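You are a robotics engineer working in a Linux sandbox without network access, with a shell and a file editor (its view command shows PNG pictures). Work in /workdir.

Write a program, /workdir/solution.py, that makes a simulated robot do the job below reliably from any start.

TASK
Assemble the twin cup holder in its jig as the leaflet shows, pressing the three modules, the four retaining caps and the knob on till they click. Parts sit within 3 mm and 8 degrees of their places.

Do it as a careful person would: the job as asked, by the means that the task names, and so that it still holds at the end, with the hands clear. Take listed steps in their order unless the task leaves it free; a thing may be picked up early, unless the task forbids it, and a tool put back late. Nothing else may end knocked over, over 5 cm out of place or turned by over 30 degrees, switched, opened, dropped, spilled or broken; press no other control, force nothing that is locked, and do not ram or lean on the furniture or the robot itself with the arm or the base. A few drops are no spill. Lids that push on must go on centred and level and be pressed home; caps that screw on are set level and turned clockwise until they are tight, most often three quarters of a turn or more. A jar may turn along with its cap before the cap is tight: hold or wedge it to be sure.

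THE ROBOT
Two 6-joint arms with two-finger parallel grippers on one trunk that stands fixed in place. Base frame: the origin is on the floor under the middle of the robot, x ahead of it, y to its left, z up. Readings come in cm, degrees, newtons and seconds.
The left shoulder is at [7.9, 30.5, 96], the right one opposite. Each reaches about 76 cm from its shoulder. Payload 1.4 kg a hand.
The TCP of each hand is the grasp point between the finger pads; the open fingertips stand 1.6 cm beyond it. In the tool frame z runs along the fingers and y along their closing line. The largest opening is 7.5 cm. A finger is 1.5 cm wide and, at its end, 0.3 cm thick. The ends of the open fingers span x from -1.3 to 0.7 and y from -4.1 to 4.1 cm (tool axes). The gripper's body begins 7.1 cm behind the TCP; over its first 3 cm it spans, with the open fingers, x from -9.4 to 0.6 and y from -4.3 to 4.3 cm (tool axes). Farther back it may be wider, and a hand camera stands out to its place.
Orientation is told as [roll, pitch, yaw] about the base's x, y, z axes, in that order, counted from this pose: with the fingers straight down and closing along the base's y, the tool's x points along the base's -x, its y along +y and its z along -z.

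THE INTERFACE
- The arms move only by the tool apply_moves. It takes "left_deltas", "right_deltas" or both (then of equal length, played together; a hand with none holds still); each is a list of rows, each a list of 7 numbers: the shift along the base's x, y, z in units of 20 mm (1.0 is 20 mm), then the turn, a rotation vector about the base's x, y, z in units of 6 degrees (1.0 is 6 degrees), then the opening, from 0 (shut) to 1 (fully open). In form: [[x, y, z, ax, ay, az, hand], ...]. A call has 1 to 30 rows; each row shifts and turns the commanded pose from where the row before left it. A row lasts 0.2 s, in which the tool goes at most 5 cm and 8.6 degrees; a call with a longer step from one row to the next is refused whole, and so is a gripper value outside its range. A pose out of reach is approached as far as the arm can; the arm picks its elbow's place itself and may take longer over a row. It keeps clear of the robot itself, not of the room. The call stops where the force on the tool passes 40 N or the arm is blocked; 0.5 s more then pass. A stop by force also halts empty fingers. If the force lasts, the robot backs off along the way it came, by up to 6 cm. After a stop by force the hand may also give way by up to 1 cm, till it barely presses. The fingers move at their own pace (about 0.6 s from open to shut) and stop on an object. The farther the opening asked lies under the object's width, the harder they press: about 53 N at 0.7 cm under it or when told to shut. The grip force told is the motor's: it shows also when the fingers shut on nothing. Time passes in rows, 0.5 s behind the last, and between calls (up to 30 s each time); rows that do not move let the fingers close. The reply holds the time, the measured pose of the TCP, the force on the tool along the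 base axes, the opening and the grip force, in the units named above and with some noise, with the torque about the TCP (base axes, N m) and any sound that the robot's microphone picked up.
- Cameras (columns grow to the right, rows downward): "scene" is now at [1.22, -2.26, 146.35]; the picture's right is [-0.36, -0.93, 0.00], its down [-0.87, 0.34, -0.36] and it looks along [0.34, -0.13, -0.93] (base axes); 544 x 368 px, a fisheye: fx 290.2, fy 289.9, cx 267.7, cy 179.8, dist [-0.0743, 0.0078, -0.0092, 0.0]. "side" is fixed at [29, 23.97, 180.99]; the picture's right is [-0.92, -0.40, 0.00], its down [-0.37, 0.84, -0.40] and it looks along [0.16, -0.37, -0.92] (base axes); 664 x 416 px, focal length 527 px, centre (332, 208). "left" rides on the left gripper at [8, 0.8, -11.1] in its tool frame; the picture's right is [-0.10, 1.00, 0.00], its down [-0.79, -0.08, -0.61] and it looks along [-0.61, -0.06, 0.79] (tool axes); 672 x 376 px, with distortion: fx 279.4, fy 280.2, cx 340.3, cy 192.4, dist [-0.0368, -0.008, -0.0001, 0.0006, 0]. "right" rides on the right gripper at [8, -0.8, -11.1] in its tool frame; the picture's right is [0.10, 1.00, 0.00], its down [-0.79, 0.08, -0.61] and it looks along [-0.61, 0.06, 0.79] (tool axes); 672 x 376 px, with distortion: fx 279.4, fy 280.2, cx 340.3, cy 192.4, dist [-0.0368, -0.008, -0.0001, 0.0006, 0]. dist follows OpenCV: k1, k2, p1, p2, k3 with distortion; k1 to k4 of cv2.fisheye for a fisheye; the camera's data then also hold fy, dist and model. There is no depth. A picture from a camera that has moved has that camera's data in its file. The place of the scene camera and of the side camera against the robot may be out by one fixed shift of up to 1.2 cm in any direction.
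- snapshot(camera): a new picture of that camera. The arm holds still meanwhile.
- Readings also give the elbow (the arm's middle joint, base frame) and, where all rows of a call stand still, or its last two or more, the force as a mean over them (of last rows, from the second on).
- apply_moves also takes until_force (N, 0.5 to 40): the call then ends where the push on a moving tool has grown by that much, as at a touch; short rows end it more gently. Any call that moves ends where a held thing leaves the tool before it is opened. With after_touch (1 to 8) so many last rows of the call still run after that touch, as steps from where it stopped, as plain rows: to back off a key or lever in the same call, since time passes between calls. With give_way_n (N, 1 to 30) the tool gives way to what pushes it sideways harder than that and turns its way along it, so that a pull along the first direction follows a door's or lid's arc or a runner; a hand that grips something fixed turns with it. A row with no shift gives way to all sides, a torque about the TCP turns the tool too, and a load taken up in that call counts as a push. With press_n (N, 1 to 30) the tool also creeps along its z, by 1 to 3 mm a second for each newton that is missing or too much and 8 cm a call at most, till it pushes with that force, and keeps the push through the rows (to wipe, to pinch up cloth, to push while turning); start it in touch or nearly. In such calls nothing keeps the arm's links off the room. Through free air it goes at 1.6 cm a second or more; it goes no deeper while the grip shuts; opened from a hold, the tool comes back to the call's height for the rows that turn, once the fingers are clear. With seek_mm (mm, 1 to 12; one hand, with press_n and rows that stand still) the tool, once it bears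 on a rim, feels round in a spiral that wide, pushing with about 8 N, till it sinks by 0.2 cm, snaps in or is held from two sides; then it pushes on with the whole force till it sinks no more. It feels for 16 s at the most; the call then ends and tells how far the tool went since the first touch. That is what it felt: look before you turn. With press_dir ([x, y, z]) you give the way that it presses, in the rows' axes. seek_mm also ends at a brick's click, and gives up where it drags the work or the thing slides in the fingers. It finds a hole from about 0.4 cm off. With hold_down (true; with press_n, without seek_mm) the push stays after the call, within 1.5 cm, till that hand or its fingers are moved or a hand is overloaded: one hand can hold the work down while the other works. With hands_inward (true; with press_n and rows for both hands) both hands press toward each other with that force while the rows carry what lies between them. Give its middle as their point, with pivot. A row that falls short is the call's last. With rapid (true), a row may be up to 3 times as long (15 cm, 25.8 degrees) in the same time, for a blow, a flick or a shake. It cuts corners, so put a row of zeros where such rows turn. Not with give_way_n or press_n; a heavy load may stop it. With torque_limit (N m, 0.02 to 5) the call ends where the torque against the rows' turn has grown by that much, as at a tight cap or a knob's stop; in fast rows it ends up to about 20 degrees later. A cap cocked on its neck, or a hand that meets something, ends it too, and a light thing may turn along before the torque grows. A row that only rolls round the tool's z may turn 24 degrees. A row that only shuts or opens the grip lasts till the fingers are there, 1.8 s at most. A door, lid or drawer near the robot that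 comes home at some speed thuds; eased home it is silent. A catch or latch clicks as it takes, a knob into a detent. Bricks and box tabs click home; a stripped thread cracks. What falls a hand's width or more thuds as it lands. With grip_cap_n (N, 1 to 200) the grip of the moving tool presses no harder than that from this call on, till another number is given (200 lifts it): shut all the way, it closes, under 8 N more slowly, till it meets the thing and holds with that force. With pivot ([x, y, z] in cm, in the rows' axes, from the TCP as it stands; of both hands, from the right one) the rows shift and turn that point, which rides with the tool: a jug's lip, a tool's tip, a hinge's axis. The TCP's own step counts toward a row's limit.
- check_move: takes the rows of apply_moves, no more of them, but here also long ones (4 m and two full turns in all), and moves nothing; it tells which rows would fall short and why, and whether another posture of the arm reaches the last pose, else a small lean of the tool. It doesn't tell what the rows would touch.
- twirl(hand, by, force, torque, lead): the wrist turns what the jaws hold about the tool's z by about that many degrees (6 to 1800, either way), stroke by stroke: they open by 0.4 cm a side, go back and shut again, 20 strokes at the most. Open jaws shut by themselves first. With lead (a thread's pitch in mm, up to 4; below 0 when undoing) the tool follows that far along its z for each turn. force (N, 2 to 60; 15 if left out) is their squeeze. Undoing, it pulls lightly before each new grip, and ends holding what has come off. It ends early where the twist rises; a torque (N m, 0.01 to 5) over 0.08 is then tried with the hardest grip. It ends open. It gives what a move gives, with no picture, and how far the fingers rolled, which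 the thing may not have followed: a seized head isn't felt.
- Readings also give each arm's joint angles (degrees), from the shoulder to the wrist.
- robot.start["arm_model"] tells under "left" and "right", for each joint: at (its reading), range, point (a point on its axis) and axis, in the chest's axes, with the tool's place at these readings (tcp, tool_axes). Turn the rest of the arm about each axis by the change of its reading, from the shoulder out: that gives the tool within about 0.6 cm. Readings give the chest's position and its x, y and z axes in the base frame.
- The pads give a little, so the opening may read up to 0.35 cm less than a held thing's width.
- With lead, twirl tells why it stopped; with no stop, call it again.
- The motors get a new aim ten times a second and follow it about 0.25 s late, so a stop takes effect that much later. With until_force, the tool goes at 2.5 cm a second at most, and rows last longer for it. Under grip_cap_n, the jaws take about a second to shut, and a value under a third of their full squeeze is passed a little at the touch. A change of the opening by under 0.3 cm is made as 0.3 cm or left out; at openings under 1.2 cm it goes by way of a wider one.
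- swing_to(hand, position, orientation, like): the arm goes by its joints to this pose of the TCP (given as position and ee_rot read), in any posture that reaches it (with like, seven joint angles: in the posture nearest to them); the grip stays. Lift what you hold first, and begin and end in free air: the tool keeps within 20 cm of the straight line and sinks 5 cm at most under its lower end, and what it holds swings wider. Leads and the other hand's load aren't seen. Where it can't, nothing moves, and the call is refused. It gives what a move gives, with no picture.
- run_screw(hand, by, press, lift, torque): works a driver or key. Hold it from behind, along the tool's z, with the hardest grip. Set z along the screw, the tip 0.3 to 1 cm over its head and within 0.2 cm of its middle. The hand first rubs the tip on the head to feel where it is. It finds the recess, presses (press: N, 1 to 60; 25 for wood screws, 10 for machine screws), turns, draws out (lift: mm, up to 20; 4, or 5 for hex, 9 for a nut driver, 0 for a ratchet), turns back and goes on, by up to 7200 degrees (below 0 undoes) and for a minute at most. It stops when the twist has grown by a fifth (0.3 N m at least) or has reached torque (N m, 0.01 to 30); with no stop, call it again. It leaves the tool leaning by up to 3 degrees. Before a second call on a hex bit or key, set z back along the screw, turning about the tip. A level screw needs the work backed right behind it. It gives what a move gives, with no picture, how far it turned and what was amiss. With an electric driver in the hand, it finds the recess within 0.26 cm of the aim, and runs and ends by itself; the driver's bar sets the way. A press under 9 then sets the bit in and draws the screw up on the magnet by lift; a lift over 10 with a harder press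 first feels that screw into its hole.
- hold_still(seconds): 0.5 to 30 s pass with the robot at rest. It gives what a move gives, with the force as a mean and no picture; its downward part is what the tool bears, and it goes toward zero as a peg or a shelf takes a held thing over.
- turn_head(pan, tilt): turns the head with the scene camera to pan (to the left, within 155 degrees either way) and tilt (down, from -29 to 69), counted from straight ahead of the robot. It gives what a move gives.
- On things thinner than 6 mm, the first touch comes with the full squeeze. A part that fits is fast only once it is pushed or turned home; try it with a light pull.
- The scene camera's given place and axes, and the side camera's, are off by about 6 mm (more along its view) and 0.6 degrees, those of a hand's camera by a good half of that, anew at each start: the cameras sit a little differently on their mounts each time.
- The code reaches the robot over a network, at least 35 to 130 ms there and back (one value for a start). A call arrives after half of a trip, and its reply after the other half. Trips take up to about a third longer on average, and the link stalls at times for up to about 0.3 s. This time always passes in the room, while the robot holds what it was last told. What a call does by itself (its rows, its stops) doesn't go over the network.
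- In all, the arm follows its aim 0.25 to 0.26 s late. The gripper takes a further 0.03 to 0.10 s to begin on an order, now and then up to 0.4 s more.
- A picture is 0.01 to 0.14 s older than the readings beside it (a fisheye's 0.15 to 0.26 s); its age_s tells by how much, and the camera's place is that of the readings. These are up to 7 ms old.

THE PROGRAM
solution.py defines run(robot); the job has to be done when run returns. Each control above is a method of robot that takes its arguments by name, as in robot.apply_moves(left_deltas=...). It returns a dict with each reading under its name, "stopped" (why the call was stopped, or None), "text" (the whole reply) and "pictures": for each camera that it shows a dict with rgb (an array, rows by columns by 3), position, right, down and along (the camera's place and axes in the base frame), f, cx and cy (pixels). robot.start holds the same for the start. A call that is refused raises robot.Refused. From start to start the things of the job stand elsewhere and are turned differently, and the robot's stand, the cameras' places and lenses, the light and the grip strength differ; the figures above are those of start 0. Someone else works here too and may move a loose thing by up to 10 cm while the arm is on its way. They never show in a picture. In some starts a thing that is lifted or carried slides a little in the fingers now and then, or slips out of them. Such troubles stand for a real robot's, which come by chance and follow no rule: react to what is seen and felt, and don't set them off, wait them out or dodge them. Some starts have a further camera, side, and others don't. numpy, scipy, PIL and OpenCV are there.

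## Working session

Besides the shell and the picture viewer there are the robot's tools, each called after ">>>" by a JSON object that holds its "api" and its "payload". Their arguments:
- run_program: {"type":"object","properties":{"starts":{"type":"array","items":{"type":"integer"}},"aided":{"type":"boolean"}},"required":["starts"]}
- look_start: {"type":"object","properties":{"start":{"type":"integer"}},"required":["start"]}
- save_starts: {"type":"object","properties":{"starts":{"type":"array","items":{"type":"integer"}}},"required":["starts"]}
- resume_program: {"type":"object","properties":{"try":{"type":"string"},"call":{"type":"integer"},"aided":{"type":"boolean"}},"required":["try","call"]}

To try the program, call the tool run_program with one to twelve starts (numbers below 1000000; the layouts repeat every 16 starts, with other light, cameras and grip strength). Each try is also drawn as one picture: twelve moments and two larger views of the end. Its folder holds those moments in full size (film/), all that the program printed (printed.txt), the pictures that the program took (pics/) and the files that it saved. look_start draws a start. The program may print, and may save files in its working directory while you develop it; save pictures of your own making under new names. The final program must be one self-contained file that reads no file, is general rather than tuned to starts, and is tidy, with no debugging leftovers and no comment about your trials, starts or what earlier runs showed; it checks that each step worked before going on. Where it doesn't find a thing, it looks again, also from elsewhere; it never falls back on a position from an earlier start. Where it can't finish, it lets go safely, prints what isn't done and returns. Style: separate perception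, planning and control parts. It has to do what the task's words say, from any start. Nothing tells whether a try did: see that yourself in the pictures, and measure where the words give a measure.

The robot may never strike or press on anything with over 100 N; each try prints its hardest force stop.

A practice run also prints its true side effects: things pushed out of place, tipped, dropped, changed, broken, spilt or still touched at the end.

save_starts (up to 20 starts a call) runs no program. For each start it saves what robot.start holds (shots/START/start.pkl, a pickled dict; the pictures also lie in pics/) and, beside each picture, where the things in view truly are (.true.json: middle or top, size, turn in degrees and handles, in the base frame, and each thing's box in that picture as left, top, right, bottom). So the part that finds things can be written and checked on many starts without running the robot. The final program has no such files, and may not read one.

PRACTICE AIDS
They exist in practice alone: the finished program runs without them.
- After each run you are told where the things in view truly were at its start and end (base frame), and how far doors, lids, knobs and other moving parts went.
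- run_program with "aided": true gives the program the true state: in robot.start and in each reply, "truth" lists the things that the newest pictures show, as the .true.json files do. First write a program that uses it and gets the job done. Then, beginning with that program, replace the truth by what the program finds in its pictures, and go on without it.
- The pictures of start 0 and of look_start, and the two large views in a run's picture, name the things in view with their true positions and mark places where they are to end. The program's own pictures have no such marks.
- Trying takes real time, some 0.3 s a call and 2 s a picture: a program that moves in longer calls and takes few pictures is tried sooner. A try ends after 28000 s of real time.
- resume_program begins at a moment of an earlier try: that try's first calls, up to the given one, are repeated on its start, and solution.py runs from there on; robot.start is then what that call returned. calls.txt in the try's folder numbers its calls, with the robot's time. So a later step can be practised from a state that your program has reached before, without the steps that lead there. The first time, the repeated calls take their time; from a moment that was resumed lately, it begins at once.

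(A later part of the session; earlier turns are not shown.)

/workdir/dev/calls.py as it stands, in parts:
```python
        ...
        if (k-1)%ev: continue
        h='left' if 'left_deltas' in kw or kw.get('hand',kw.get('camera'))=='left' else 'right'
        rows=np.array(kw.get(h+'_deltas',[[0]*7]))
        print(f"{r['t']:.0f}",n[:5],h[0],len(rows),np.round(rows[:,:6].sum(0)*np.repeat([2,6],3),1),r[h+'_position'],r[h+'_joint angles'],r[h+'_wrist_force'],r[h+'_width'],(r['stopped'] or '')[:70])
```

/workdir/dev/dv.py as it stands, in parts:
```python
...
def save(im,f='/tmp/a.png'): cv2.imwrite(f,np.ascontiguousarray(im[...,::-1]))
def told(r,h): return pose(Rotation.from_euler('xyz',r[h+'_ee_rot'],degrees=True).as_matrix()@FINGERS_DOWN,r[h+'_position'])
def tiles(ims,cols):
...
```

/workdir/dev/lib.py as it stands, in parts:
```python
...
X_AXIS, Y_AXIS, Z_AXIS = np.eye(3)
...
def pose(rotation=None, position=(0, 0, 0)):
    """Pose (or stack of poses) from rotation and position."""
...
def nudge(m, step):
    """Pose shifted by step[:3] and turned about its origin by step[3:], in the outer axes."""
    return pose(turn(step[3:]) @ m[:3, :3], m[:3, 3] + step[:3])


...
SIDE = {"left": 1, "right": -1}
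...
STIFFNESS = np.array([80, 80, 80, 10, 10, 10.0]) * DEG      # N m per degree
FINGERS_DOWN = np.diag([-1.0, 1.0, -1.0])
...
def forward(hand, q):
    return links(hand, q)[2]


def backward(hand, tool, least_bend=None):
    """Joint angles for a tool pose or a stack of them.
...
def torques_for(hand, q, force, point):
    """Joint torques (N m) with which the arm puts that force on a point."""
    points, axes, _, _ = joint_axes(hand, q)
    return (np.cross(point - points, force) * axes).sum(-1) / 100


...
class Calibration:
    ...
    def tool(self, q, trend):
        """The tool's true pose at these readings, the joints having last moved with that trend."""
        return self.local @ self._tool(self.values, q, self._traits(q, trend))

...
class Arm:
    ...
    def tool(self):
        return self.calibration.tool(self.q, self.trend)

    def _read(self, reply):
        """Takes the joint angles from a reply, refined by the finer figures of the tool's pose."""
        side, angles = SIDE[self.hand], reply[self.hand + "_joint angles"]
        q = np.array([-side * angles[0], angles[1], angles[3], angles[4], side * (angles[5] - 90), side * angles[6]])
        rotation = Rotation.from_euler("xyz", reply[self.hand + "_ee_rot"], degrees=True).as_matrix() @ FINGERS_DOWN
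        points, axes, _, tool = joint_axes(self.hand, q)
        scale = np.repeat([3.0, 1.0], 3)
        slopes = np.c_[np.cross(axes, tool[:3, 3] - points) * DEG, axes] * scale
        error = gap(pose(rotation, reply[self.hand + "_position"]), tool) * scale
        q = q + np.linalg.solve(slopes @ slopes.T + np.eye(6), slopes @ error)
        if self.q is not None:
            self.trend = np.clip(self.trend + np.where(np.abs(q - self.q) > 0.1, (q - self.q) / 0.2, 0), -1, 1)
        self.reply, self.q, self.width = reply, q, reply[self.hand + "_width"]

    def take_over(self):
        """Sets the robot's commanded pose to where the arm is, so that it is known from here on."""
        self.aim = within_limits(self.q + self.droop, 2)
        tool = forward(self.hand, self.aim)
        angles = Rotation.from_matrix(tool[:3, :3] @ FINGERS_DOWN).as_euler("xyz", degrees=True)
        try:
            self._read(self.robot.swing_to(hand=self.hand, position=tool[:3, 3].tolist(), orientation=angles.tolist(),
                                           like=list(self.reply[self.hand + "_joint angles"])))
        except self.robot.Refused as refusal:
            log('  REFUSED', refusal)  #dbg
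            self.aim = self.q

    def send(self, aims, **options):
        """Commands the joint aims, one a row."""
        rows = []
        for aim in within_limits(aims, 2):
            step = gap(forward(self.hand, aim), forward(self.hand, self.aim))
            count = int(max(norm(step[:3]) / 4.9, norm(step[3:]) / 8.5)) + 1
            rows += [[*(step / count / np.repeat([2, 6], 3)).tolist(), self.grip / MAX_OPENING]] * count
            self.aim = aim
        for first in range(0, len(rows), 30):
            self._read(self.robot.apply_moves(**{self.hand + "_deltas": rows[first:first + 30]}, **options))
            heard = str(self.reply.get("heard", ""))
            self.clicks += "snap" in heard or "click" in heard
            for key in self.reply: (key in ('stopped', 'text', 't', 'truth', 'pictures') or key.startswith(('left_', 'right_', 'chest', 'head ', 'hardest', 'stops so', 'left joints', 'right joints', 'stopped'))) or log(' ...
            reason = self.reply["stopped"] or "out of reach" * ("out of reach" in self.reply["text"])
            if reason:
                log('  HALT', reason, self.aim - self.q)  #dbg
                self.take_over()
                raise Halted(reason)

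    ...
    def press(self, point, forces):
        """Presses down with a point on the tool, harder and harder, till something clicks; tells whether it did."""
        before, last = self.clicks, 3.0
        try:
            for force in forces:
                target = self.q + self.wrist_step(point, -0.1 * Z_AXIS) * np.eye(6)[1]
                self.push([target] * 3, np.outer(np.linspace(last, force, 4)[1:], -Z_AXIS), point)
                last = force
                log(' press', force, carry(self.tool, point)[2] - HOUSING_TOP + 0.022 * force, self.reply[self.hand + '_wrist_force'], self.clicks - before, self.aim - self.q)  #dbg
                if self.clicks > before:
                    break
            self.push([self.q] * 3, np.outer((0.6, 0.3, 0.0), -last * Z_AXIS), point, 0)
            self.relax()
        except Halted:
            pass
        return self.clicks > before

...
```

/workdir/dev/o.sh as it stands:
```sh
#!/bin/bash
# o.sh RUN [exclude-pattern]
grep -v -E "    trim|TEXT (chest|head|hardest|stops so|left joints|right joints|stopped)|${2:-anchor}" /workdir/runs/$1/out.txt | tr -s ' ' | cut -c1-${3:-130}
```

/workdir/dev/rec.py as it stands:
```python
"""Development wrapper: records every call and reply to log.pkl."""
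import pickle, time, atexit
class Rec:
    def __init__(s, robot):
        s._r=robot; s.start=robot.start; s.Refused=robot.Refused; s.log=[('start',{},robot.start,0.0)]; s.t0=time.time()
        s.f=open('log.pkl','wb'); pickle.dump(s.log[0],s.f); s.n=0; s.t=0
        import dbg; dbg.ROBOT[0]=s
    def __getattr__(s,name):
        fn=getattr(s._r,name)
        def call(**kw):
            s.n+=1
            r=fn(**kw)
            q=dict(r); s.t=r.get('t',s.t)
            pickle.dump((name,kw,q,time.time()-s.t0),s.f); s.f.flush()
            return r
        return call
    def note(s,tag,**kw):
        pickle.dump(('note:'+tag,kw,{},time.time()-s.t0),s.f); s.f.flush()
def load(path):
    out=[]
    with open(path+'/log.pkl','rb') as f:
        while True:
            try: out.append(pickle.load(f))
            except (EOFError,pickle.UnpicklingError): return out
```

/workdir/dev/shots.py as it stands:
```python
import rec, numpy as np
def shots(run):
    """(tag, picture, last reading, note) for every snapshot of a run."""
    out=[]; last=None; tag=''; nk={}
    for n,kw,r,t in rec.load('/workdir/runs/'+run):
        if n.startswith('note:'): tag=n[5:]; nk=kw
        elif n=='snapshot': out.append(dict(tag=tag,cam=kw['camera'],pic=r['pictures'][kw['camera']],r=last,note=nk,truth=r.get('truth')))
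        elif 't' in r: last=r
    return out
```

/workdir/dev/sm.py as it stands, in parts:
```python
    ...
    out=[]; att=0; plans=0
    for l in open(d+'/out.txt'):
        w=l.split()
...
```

View /tmp/a.png

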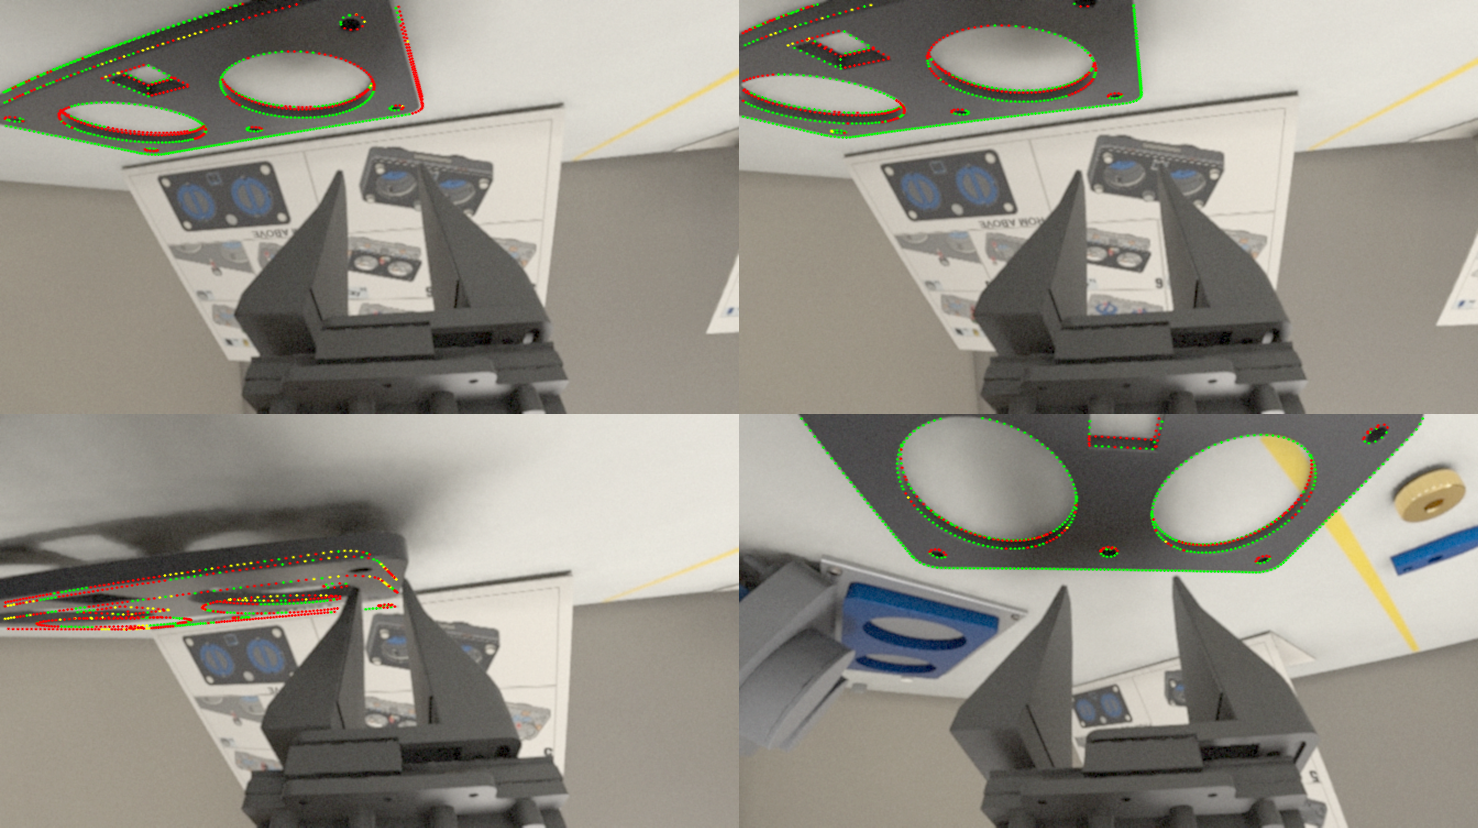

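```bash
cd /workdir/dev; ./o.sh 019_start6 "anchor|cand|slipped|stir" | awk '$1>=1105' | head -75; echo; ./o.sh 019_start10 "anchor|slipped|stir" 150 | awk '$1>=1035 && $1<1150' | grep -v "cand bezel .[0-4]"
```

```text
1105 hover [.03 .05 .14]
1106 touch [-.16 -.04 -.47]
1107 held #216 .90 311 [-.01 .00 -.03 -.40 -.09 .07]
1107 seen [-.09 -.16 -.38]
1107 ATTEMPT ring 1 True True
1111 placed #218 .87 .89 363 [-.03 -.12 -.12 .15 -.72 -.00]
1111 DONE ring
1111 STATE 689 cpu 70.43
1111 plan bezel right lean 30 30 cost 18.28 place 0 .00 pad [10.56 .00 .69]
1118 locate bezel #219 .68 1.00 .09 [.04 -.07 -.13 .02 .29 .02]
1124 at [-.01 -.12 .05 .14 -.12 -.13]
1125 grip 1.99 2.68
1128 SETBACK Setback('the grip missed a bezel')
1128 plan bezel right lean 30 30 cost 18.34 place 0 .00 pad [10.56 .00 .69]
1130 locate bezel #220 .66 .07 .09 [-1.30 .10 -.11 .15 .06 14.06]
1130 plan bezel right lean 35 35 cost 16.15 place 0 .00 pad [10.56 .00 .71]
1133 locate bezel #221 .66 .04 .09 [-.16 -.08 -.07 -.03 -.05 -.27]
1142 at [-.06 -.17 -.05 .25 -.08 -.06]
1143 grip 2.02 2.37
1145 held #222 .17 778 [-.08 -.08 .10 .04 .47 1.19]
1150 held #224 .22 774 [.10 .01 .00 -.40 .60 .17]
1160 hover [.09 -.30 .30]
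1164 touch [.18 -.34 .06]
1173 held #226 .19 773 [-.04 -.01 -.01 .20 -.82 -.17]
1173 seen [.19 -.28 .16]
1173 ATTEMPT bezel 0 False False
1175 held #228 .17 775 [-.13 -.03 .08 .63 -1.03 .34]
1184 hover [.04 -.06 .23]
1188 touch [.10 -.10 .08]
1196 held #230 .17 775 [-.09 -.02 .05 .40 -.91 .33]
1196 seen [.07 .02 .20]
1196 ATTEMPT bezel 1 False False
1199 held #232 .17 771 [-.05 -.01 .00 .26 -.75 -.10]
1208 hover [.04 -.15 .28]
1212 touch [.04 -.21 .14]
1220 held #234 .17 772 [-.04 -.01 .01 .21 -.47 -.05]
1220 seen [.06 .01 .10]
1220 ATTEMPT bezel 2 False False
1223 held #236 .16 772 [-.02 -.00 -.02 .12 -.51 -.28]
1233 hover [-.00 -.18 .15]
1236 touch [.03 -.34 -.08]
1245 held #238 .17 773 [-.05 .00 -.05 .08 -1.30 -.25]
1245 seen [.00 -.32 -.01]
1245 ATTEMPT bezel 3 False False
1248 held #240 .14 772 [-.05 -.01 .01 .28 -.76 -.11]
1258 hover [.01 -.17 .16]
1260 touch [-.01 -.35 -.06]
1269 held #242 .14 773 [-.06 -.01 .00 .18 -1.11 .01]
1269 seen [-.03 -.30 -.01]
1269 ATTEMPT bezel 4 False False
1272 held #244 .15 773 [-.05 -.01 .00 .24 -1.15 -.09]
1282 hover [.04 -.19 .13]
1284 touch [.08 -.33 -.10]
1293 held #246 .15 772 [.06 .01 -.01 -.05 .10 -.28]
1293 seen [.09 -.25 -.01]
1293 ATTEMPT bezel 5 False False
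1306 set [1.10 .89 1.96 2.87 -2.21 -.33]
1309 SETBACK Setback("a bezel won't go into its place")
1309 plan bezel right lean 35 35 cost 17.18 place 0 .00 pad [10.56 .00 .71]
1311 locate bezel #247 .44 .03 .09 [-1.44 .01 .17 -.18 .56 5.09]
1311 SETBACK Setback('a bezel is not where it should be')
1320 plan bezel right lean 35 35 cost 17.53 place 0 .00 pad [10.56 .00 .71]
1327 locate bezel #250 .57 1.00 .10 [.01 -.01 .16 -.09 2.01 -.50]
1334 at [-.06 -.11 .25 .10 -.10 -.12]
1335 grip 1.99 2.37
1337 held #251 .16 753 [.19 -.06 -.19 -1.01 -.15 -1.19]
1342 held #253 .18 764 [-.09 -.01 .03 .30 -.70 .28]
1364 hover [2.45 2.66 .76]
1368 touch [2.75 3.23 -.82]
1370 sunk [2.60 2.92 -1.15]
1372 held #255 .24 755 [-.02 .00 -.08 -.54 .09 .28]
1372 seen [2.69 3.13 -1.04]
1372 ATTEMPT bezel 0 True False
1375 held #257 .21 759 [.04 .01 .01 -.28 .66 .29]
1397 hover [2.79 2.36 .21]

1039 held #212 .93 325 [.01 -.00 -.04 -.43 .02 .12]
1039 seen [.02 .09 -.31]
1039 ATTEMPT ring 0 False True
1043 placed #214 .88 .89 388 [-.03 -.06 -.00 .05 -.58 .00]
1043 DONE ring
1043 STATE 653 cpu 64.68
1043 plan bezel right lean 13 13 cost 11.41 place 0 .00 pad [5.70 -4.87 .79]
1049 locate bezel #216 A .28 1.00 .10 [.19 .29 -.24 .48 -.58 .93]
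1049 SETBACK Setback('a bezel is not where it should be')
1055 cand bezel .85 .08 [.29 18.38 -5.49] False
1055 plan bezel right lean 13 13 cost 11.83 place 0 .00 pad [5.70 -4.87 .79]
1061 locate bezel #219 A .44 1.00 .08 [-.11 -.03 -.09 -.23 -.33 .15]
1061 SETBACK Setback('a bezel is not where it should be')
1066 cand bezel .85 .10 [.35 18.36 -5.58] False
1066 plan bezel right lean 13 13 cost 11.77 place 0 .00 pad [5.70 -4.87 .79]
1072 locate bezel #222 A .43 1.00 .10 [-.07 .03 -.09 -.26 -.34 .33]
1072 SETBACK Setback('a bezel is not where it should be')
1077 cand bezel .86 .11 [.30 18.38 -5.44] False
1077 plan bezel right lean 13 13 cost 11.86 place 0 .00 pad [5.70 -4.87 .79]
1083 locate bezel #225 A .39 1.00 .11 [-.11 -.02 -.11 -.26 -.29 .13]
1083 SETBACK Setback('a bezel is not where it should be')
1088 cand bezel .84 .08 [.27 18.40 -5.47] False
1088 plan bezel right lean 13 13 cost 11.91 place 0 .00 pad [5.70 -4.87 .79]
1094 locate bezel #228 A .61 .12 .08 [-.17 -.03 -.07 .12 -.23 .22]
1101 at [-.04 -.03 .05 -.00 .20 -.09]
1102 grip 1.98 2.17
1104 held #229 .70 416 [.06 .04 .09 -.18 -.08 -.00]
1109 held #231 .68 415 [.02 -.01 .03 -.23 -.21 -.08]
1118 hover [.14 .03 .22]
1121 touch [.19 -.13 -.23]
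1130 held #233 .70 412 [-.01 .03 -.12 -.65 .71 .27]
1130 seen [.19 -.05 .02]
1130 ATTEMPT bezel 0 False False
1132 held #235 .68 415 [.01 -.01 .00 -.01 -.04 -.07]
1140 hover [.07 -.04 .19]
1142 touch [.07 -.16 -.67]
1143 sunk [-.01 -.15 -1.73]
1144 held #237 .68 403 [-.00 .01 -.00 -.16 -.04 -.08]
1144 seen [-.00 -.12 -1.65]
1144 ATTEMPT bezel 1 True True
1149 placed #239 .30 .70 362 [-.11 -.01 -.00 -.22 -.02 .16]
1149 DONE bezel
1149 STATE 712 cpu 79.30
1149 plan cap right lean 15 15 cost .19 place 2 .00 pad [.00 .00 .75]
```

```bash
cd /workdir/dev; cat > t8.py <<'E'
from dv import *
import collections,re
def q_of(r,h):
    s=SIDE[h]; a=r[h+'_joint angles']; return np.array([-s*a[0],a[1],a[3],a[4],s*(a[5]-90),s*a[6]])
R=collections.defaultdict(list)
for st in (0,9,10,6):
    run=f'/workdir/runs/019_start{st}'; L=rec.load(run); cmd={}; last={}
    ev=[(float(l.split()[0]),l.split()[2]) for l in open(run+'/out.txt') if l.split()[1:2]==['plan']]
    for n,kw,r,t in L:
        if n=='swing_to': cmd[kw['hand']]=pose(Rotation.from_euler('xyz',kw['orientation'],degrees=True).as_matrix()@FINGERS_DOWN,kw['position'])
        if n=='apply_moves':
            h='left' if 'left_deltas' in kw else 'right'; rows=np.array(kw[h+'_deltas'])
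            for row in rows: cmd[h]=nudge(cmd[h],row[:6]*np.repeat([2,6],3))
            q=q_of(r,h); aim=backward(h,cmd[h]); tool=forward(h,q)
            if h in last and len(rows)>3 and tool[2,3]>79.5 and abs(rows[-1,:6]).max()==0 and tool[2,3]-forward(h,last[h])[2,3]>1 and (q-last[h])[1]<-1:
                name=[e for tt,e in ev if tt<=r['t']][-1:] ; name=name[0] if name and rows[-1,6]==0 else 'none'
                lever_=torques_for(h,q,Z_AXIS,tool[:3,3])[1]/STIFFNESS[1]
                R[st,name].append(((aim-q)[1]/lever_,(aim-q)[1],lever_))
            last[h]=q
for st in (0,9,10,6):
    base=np.array(R[st,'none']); c=np.polyfit(base[:,2],base[:,1],1)
    print(st,'fit',c,' '.join(f'{k[1]} {np.median((np.array(v)[:,1]-np.polyval(c,np.array(v)[:,2]))/np.array(v)[:,2]):.2f}({len(v)})' for k,v in R.items() if k[0]==st))
E
python t8.py
```

```text
0 fit [ 5.84 -0.22] none -0.04(53) mat -5.48(4) grip -0.35(12) dimmer 1.16(1) lamp 0.43(1) charger -1.06(3) ring -5.16(4) bezel -6.26(2) cap -2.53(8) knob 0.58(1)
9 fit [7.89 0.77] none 1.66(46) mat -0.10(4) grip 1.16(10) dimmer 1.91(2) lamp 1.85(2) charger 1.64(4) ring -0.78(6) bezel -7.86(1) cap 1.74(5)
10 fit [ 4.94 -0.31] none 0.47(49) mat -5.29(4) grip 0.03(12) dimmer 1.36(3) lamp 1.56(4) charger 0.49(4) ring -0.34(5) bezel -10.75(1) cap -1.02(12) knob 0.10(1)
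6 fit [ 4.52 -0.39] none 0.00(53) mat -4.55(2) grip 0.31(11) dimmer 1.25(1) lamp 1.78(1) charger 1.15(4) ring -3.53(2) bezel 0.75(6)
```

```bash
cd /workdir/dev; cat > lag.py <<'E'
"""python lag.py RUN t0 t1: per call: rows, q, aim-q, z"""
from dv import *
def q_of(r,h):
    s=SIDE[h]; a=r[h+'_joint angles']; return np.array([-s*a[0],a[1],a[3],a[4],s*(a[5]-90),s*a[6]])
np.set_printoptions(precision=1)
L=rec.load('/workdir/runs/'+sys.argv[1]); cmd={}; W=list(map(float,sys.argv[2:]))
for n,kw,r,t in L:
    if n=='swing_to': cmd[kw['hand']]=pose(Rotation.from_euler('xyz',kw['orientation'],degrees=True).as_matrix()@FINGERS_DOWN,kw['position'])
    if n=='apply_moves':
        h='left' if 'left_deltas' in kw else 'right'; rows=np.array(kw[h+'_deltas'])
        for row in rows: cmd[h]=nudge(cmd[h],row[:6]*np.repeat([2,6],3))
        q=q_of(r,h)
        if any(a<=r['t']<=b for a,b in zip(W[::2],W[1::2])): print(f"{r['t']:.0f}",h[0],len(rows),'q',q,'lag',backward(h,cmd[h],0)-q,'z',r[h+'_position'][2],'F',r[h+'_wrist_force'],r[h+'_width'])
E
grep -n -E "grip |plan (mat|ring|bezel)" /workdir/runs/019_start0/out.txt | grep -A1 -E "plan (mat|ring|bezel)" | grep " grip " | tr '\n' ' '; python lag.py 019_start0 108 124 1008 1024 1085 1112
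```

```text
98:108  grip .87 1.04 122:141  grip .90 1.04 128:166  grip .90 1.04 552:1026  grip .50 .60 575:1061  grip .40 .60 600:1101  grip 2.08 2.12 108 r 1 q [38.5 63.2 57.6 41.8  6.  24. ] lag [-0.1  1.8  0.1 -0.1  0.1 -0.1] z 76.26 F [-3.6, -3.2, 3.0] 0.87
110 r 6 q [38.6 61.  53.4 48.9  5.9 24. ] lag [-0.1 -2.8 -0.   0.1  0.1 -0. ] z 79.83 F [-0.3, -0.2, -2.6] 0.87
115 r 20 q [ 23.7  44.   77.5  40.6  -7.4 -25.5] lag [-0.4  1.5  0.5 -0.9 -0.6 -0.6] z 83.06 F [-0.1, 0.3, 2.8] 0.87
117 r 2 q [ 23.7  44.8  77.6  39.2  -7.3 -24.7] lag [-0.   1.4 -0.  -0.8 -0.1  0.8] z 82.53 F [-1.4, 0.2, 0.6] 0.87
118 r 2 q [ 23.7  45.2  77.6  39.6  -7.3 -24.7] lag [0.  1.2 0.  0.5 0.  0. ] z 82.15 F [-2.7, -1.1, -0.3] 0.87
119 r 6 q [ 23.8  46.4  77.7  39.4  -7.3 -24.7] lag [-0.1  1.7  0.2  0.2  0.1  0. ] z 81.21 F [-1.3, -0.7, 1.5] 0.87
122 r 9 q [ 23.6  48.   79.2  36.   -6.8 -24.1] lag [-0.4  3.2  3.1 -4.3  0.6  0.4] z 79.33 F [2.7, 2.1, 14.1] 0.87
122 r 1 q [ 23.8  49.   79.7  34.6  -6.8 -24.2] lag [-0.2 -1.2 -0.4  1.2  0.   0.1] z 78.44 F [-2.8, -0.5, -1.8] 0.87
1008 r 4 q [18.1 39.2 83.3 47.3 -1.  -3.8] lag [-0.3  4.   2.1 -0.8 -0.1  0.2] z 83.97 F [-2.5, 0.3, 11.4] 0.0
1010 r 4 q [18.1 39.6 83.3 47.2 -1.  -3.8] lag [-0.3  6.1  3.5 -0.9  0.   0.2] z 83.62 F [-0.3, 0.3, 18.8] 0.0
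1011 r 4 q [18.1 40.6 83.4 46.9 -0.8 -3.8] lag [-0.3  7.3  4.3 -1.1 -0.2  0.2] z 82.94 F [-0.6, 0.2, 23.5] 0.0
1012 r 3 q [18.1 39.9 83.  47.  -0.9 -3.8] lag [-0.3  0.7  0.8 -0.7  0.2  0.2] z 83.55 F [-3.1, -0.7, 3.6] 0.0
1013 r 1 q [18.2 39.8 82.9 47.1 -1.  -3.8] lag [-0.4  0.1  0.5 -0.7  0.1  0.2] z 83.64 F [-1.1, -1.2, 2.4] 0.0
1015 r 8 q [18.1 37.8 77.1 55.8 -1.  -3.8] lag [-0.2 -1.9 -0.6  0.4  0.   0.3] z 87.57 F [0.5, -0.5, -2.5] 0.0
1020 r 18 q [ 31.9  66.1  43.4  39.6 -16.  -30.2] lag [ 0.1  1.5 -0.1 -1.7 -0.7 -0.8] z 81.57 F [-7.1, -4.6, -0.4] 1.8
1021 r 6 q [ 32.2  68.1  45.9  34.9 -16.1 -30.6] lag [ 0.2  1.5  1.3 -1.4 -0.8 -0.7] z 78.81 F [0.1, -1.0, 1.3] 1.8
1023 r 7 q [ 32.3  69.4  47.6  31.9 -16.1 -30.6] lag [ 0.1  1.7  0.9 -1.1 -0.8 -0.7] z 77.03 F [0.8, -1.1, 2.1] 1.8
1090 r 23 q [  1.1  67.8  41.7  60.9   4.2 -93.6] lag [-0.5  1.3 -0.6 -0.7  0.6 -0.7] z 80.17 F [-3.3, 0.2, 0.8] 3.29
1093 r 6 q [  0.8  72.2  37.5  58.8   4.  -93.2] lag [-0.5  1.6 -0.8 -0.2 -0.7  0.8] z 78.32 F [-5.1, 0.7, 0.4] 3.29
1094 r 2 q [  0.9  72.7  38.8  59.4   4.1 -93.3] lag [-0.3 -0.5 -0.9  0.7 -0.   0.3] z 77.16 F [3.0, 0.4, -0.6] 3.29
1095 r 2 q [  0.9  72.2  39.8  57.7   4.1 -93.3] lag [-0.3 -1.7 -0.6 -0.2  0.1  0.2] z 77.18 F [8.1, 1.3, -1.5] 3.29
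1097 r 6 q [  0.8  71.7  37.9  59.9   3.9 -93.3] lag [-0.5  1.9 -1.2  0.6 -0.6 -0.6] z 78.47 F [-9.3, 0.6, 0.4] 3.29
1099 r 7 q [  1.1  73.   40.5  55.9   4.1 -93.6] lag [-0.1  2.  -0.6 -0.2  0.7 -0.3] z 76.23 F [-0.6, -0.9, 1.1] 3.29
1100 r 3 q [  1.   73.   40.6  55.8   4.1 -93.6] lag [-0.1  1.6  0.4 -0.4 -0.2  0.2] z 76.2 F [-2.3, -0.3, 3.8] 3.29
1101 r 1 q [  1.   73.   40.6  55.8   4.2 -93.5] lag [-0.1  1.6  0.4 -0.4 -0.3  0.1] z 76.21 F [-2.5, -0.4, 3.5] 2.08
1103 r 6 q [  1.   70.8  36.   63.4   3.8 -93.5] lag [-0.3 -1.6 -0.4 -0.4  0.4  0.2] z 80.04 F [-3.3, -0.2, -2.3] 2.08
1108 r 18 q [  1.3  24.5 106.1  40.    3.9 -91.9] lag [-0.1  0.9  1.  -2.1  1.6  0.6] z 85.23 F [-0.1, -0.3, -0.1] 2.08
1110 r 6 q [  1.2  25.  107.2  37.5   4.5 -92.1] lag [-0.2  0.8  0.8 -1.5  1.  -0.9] z 84.69 F [0.2, -1.6, 0.9] 2.08
1111 r 2 q [  1.1  24.8 107.1  37.4   4.5 -92. ] lag [-0.2 -1.3  0.5 -1.8  1.   0.1] z 84.84 F [3.9, 0.6, -1.2] 2.08
```

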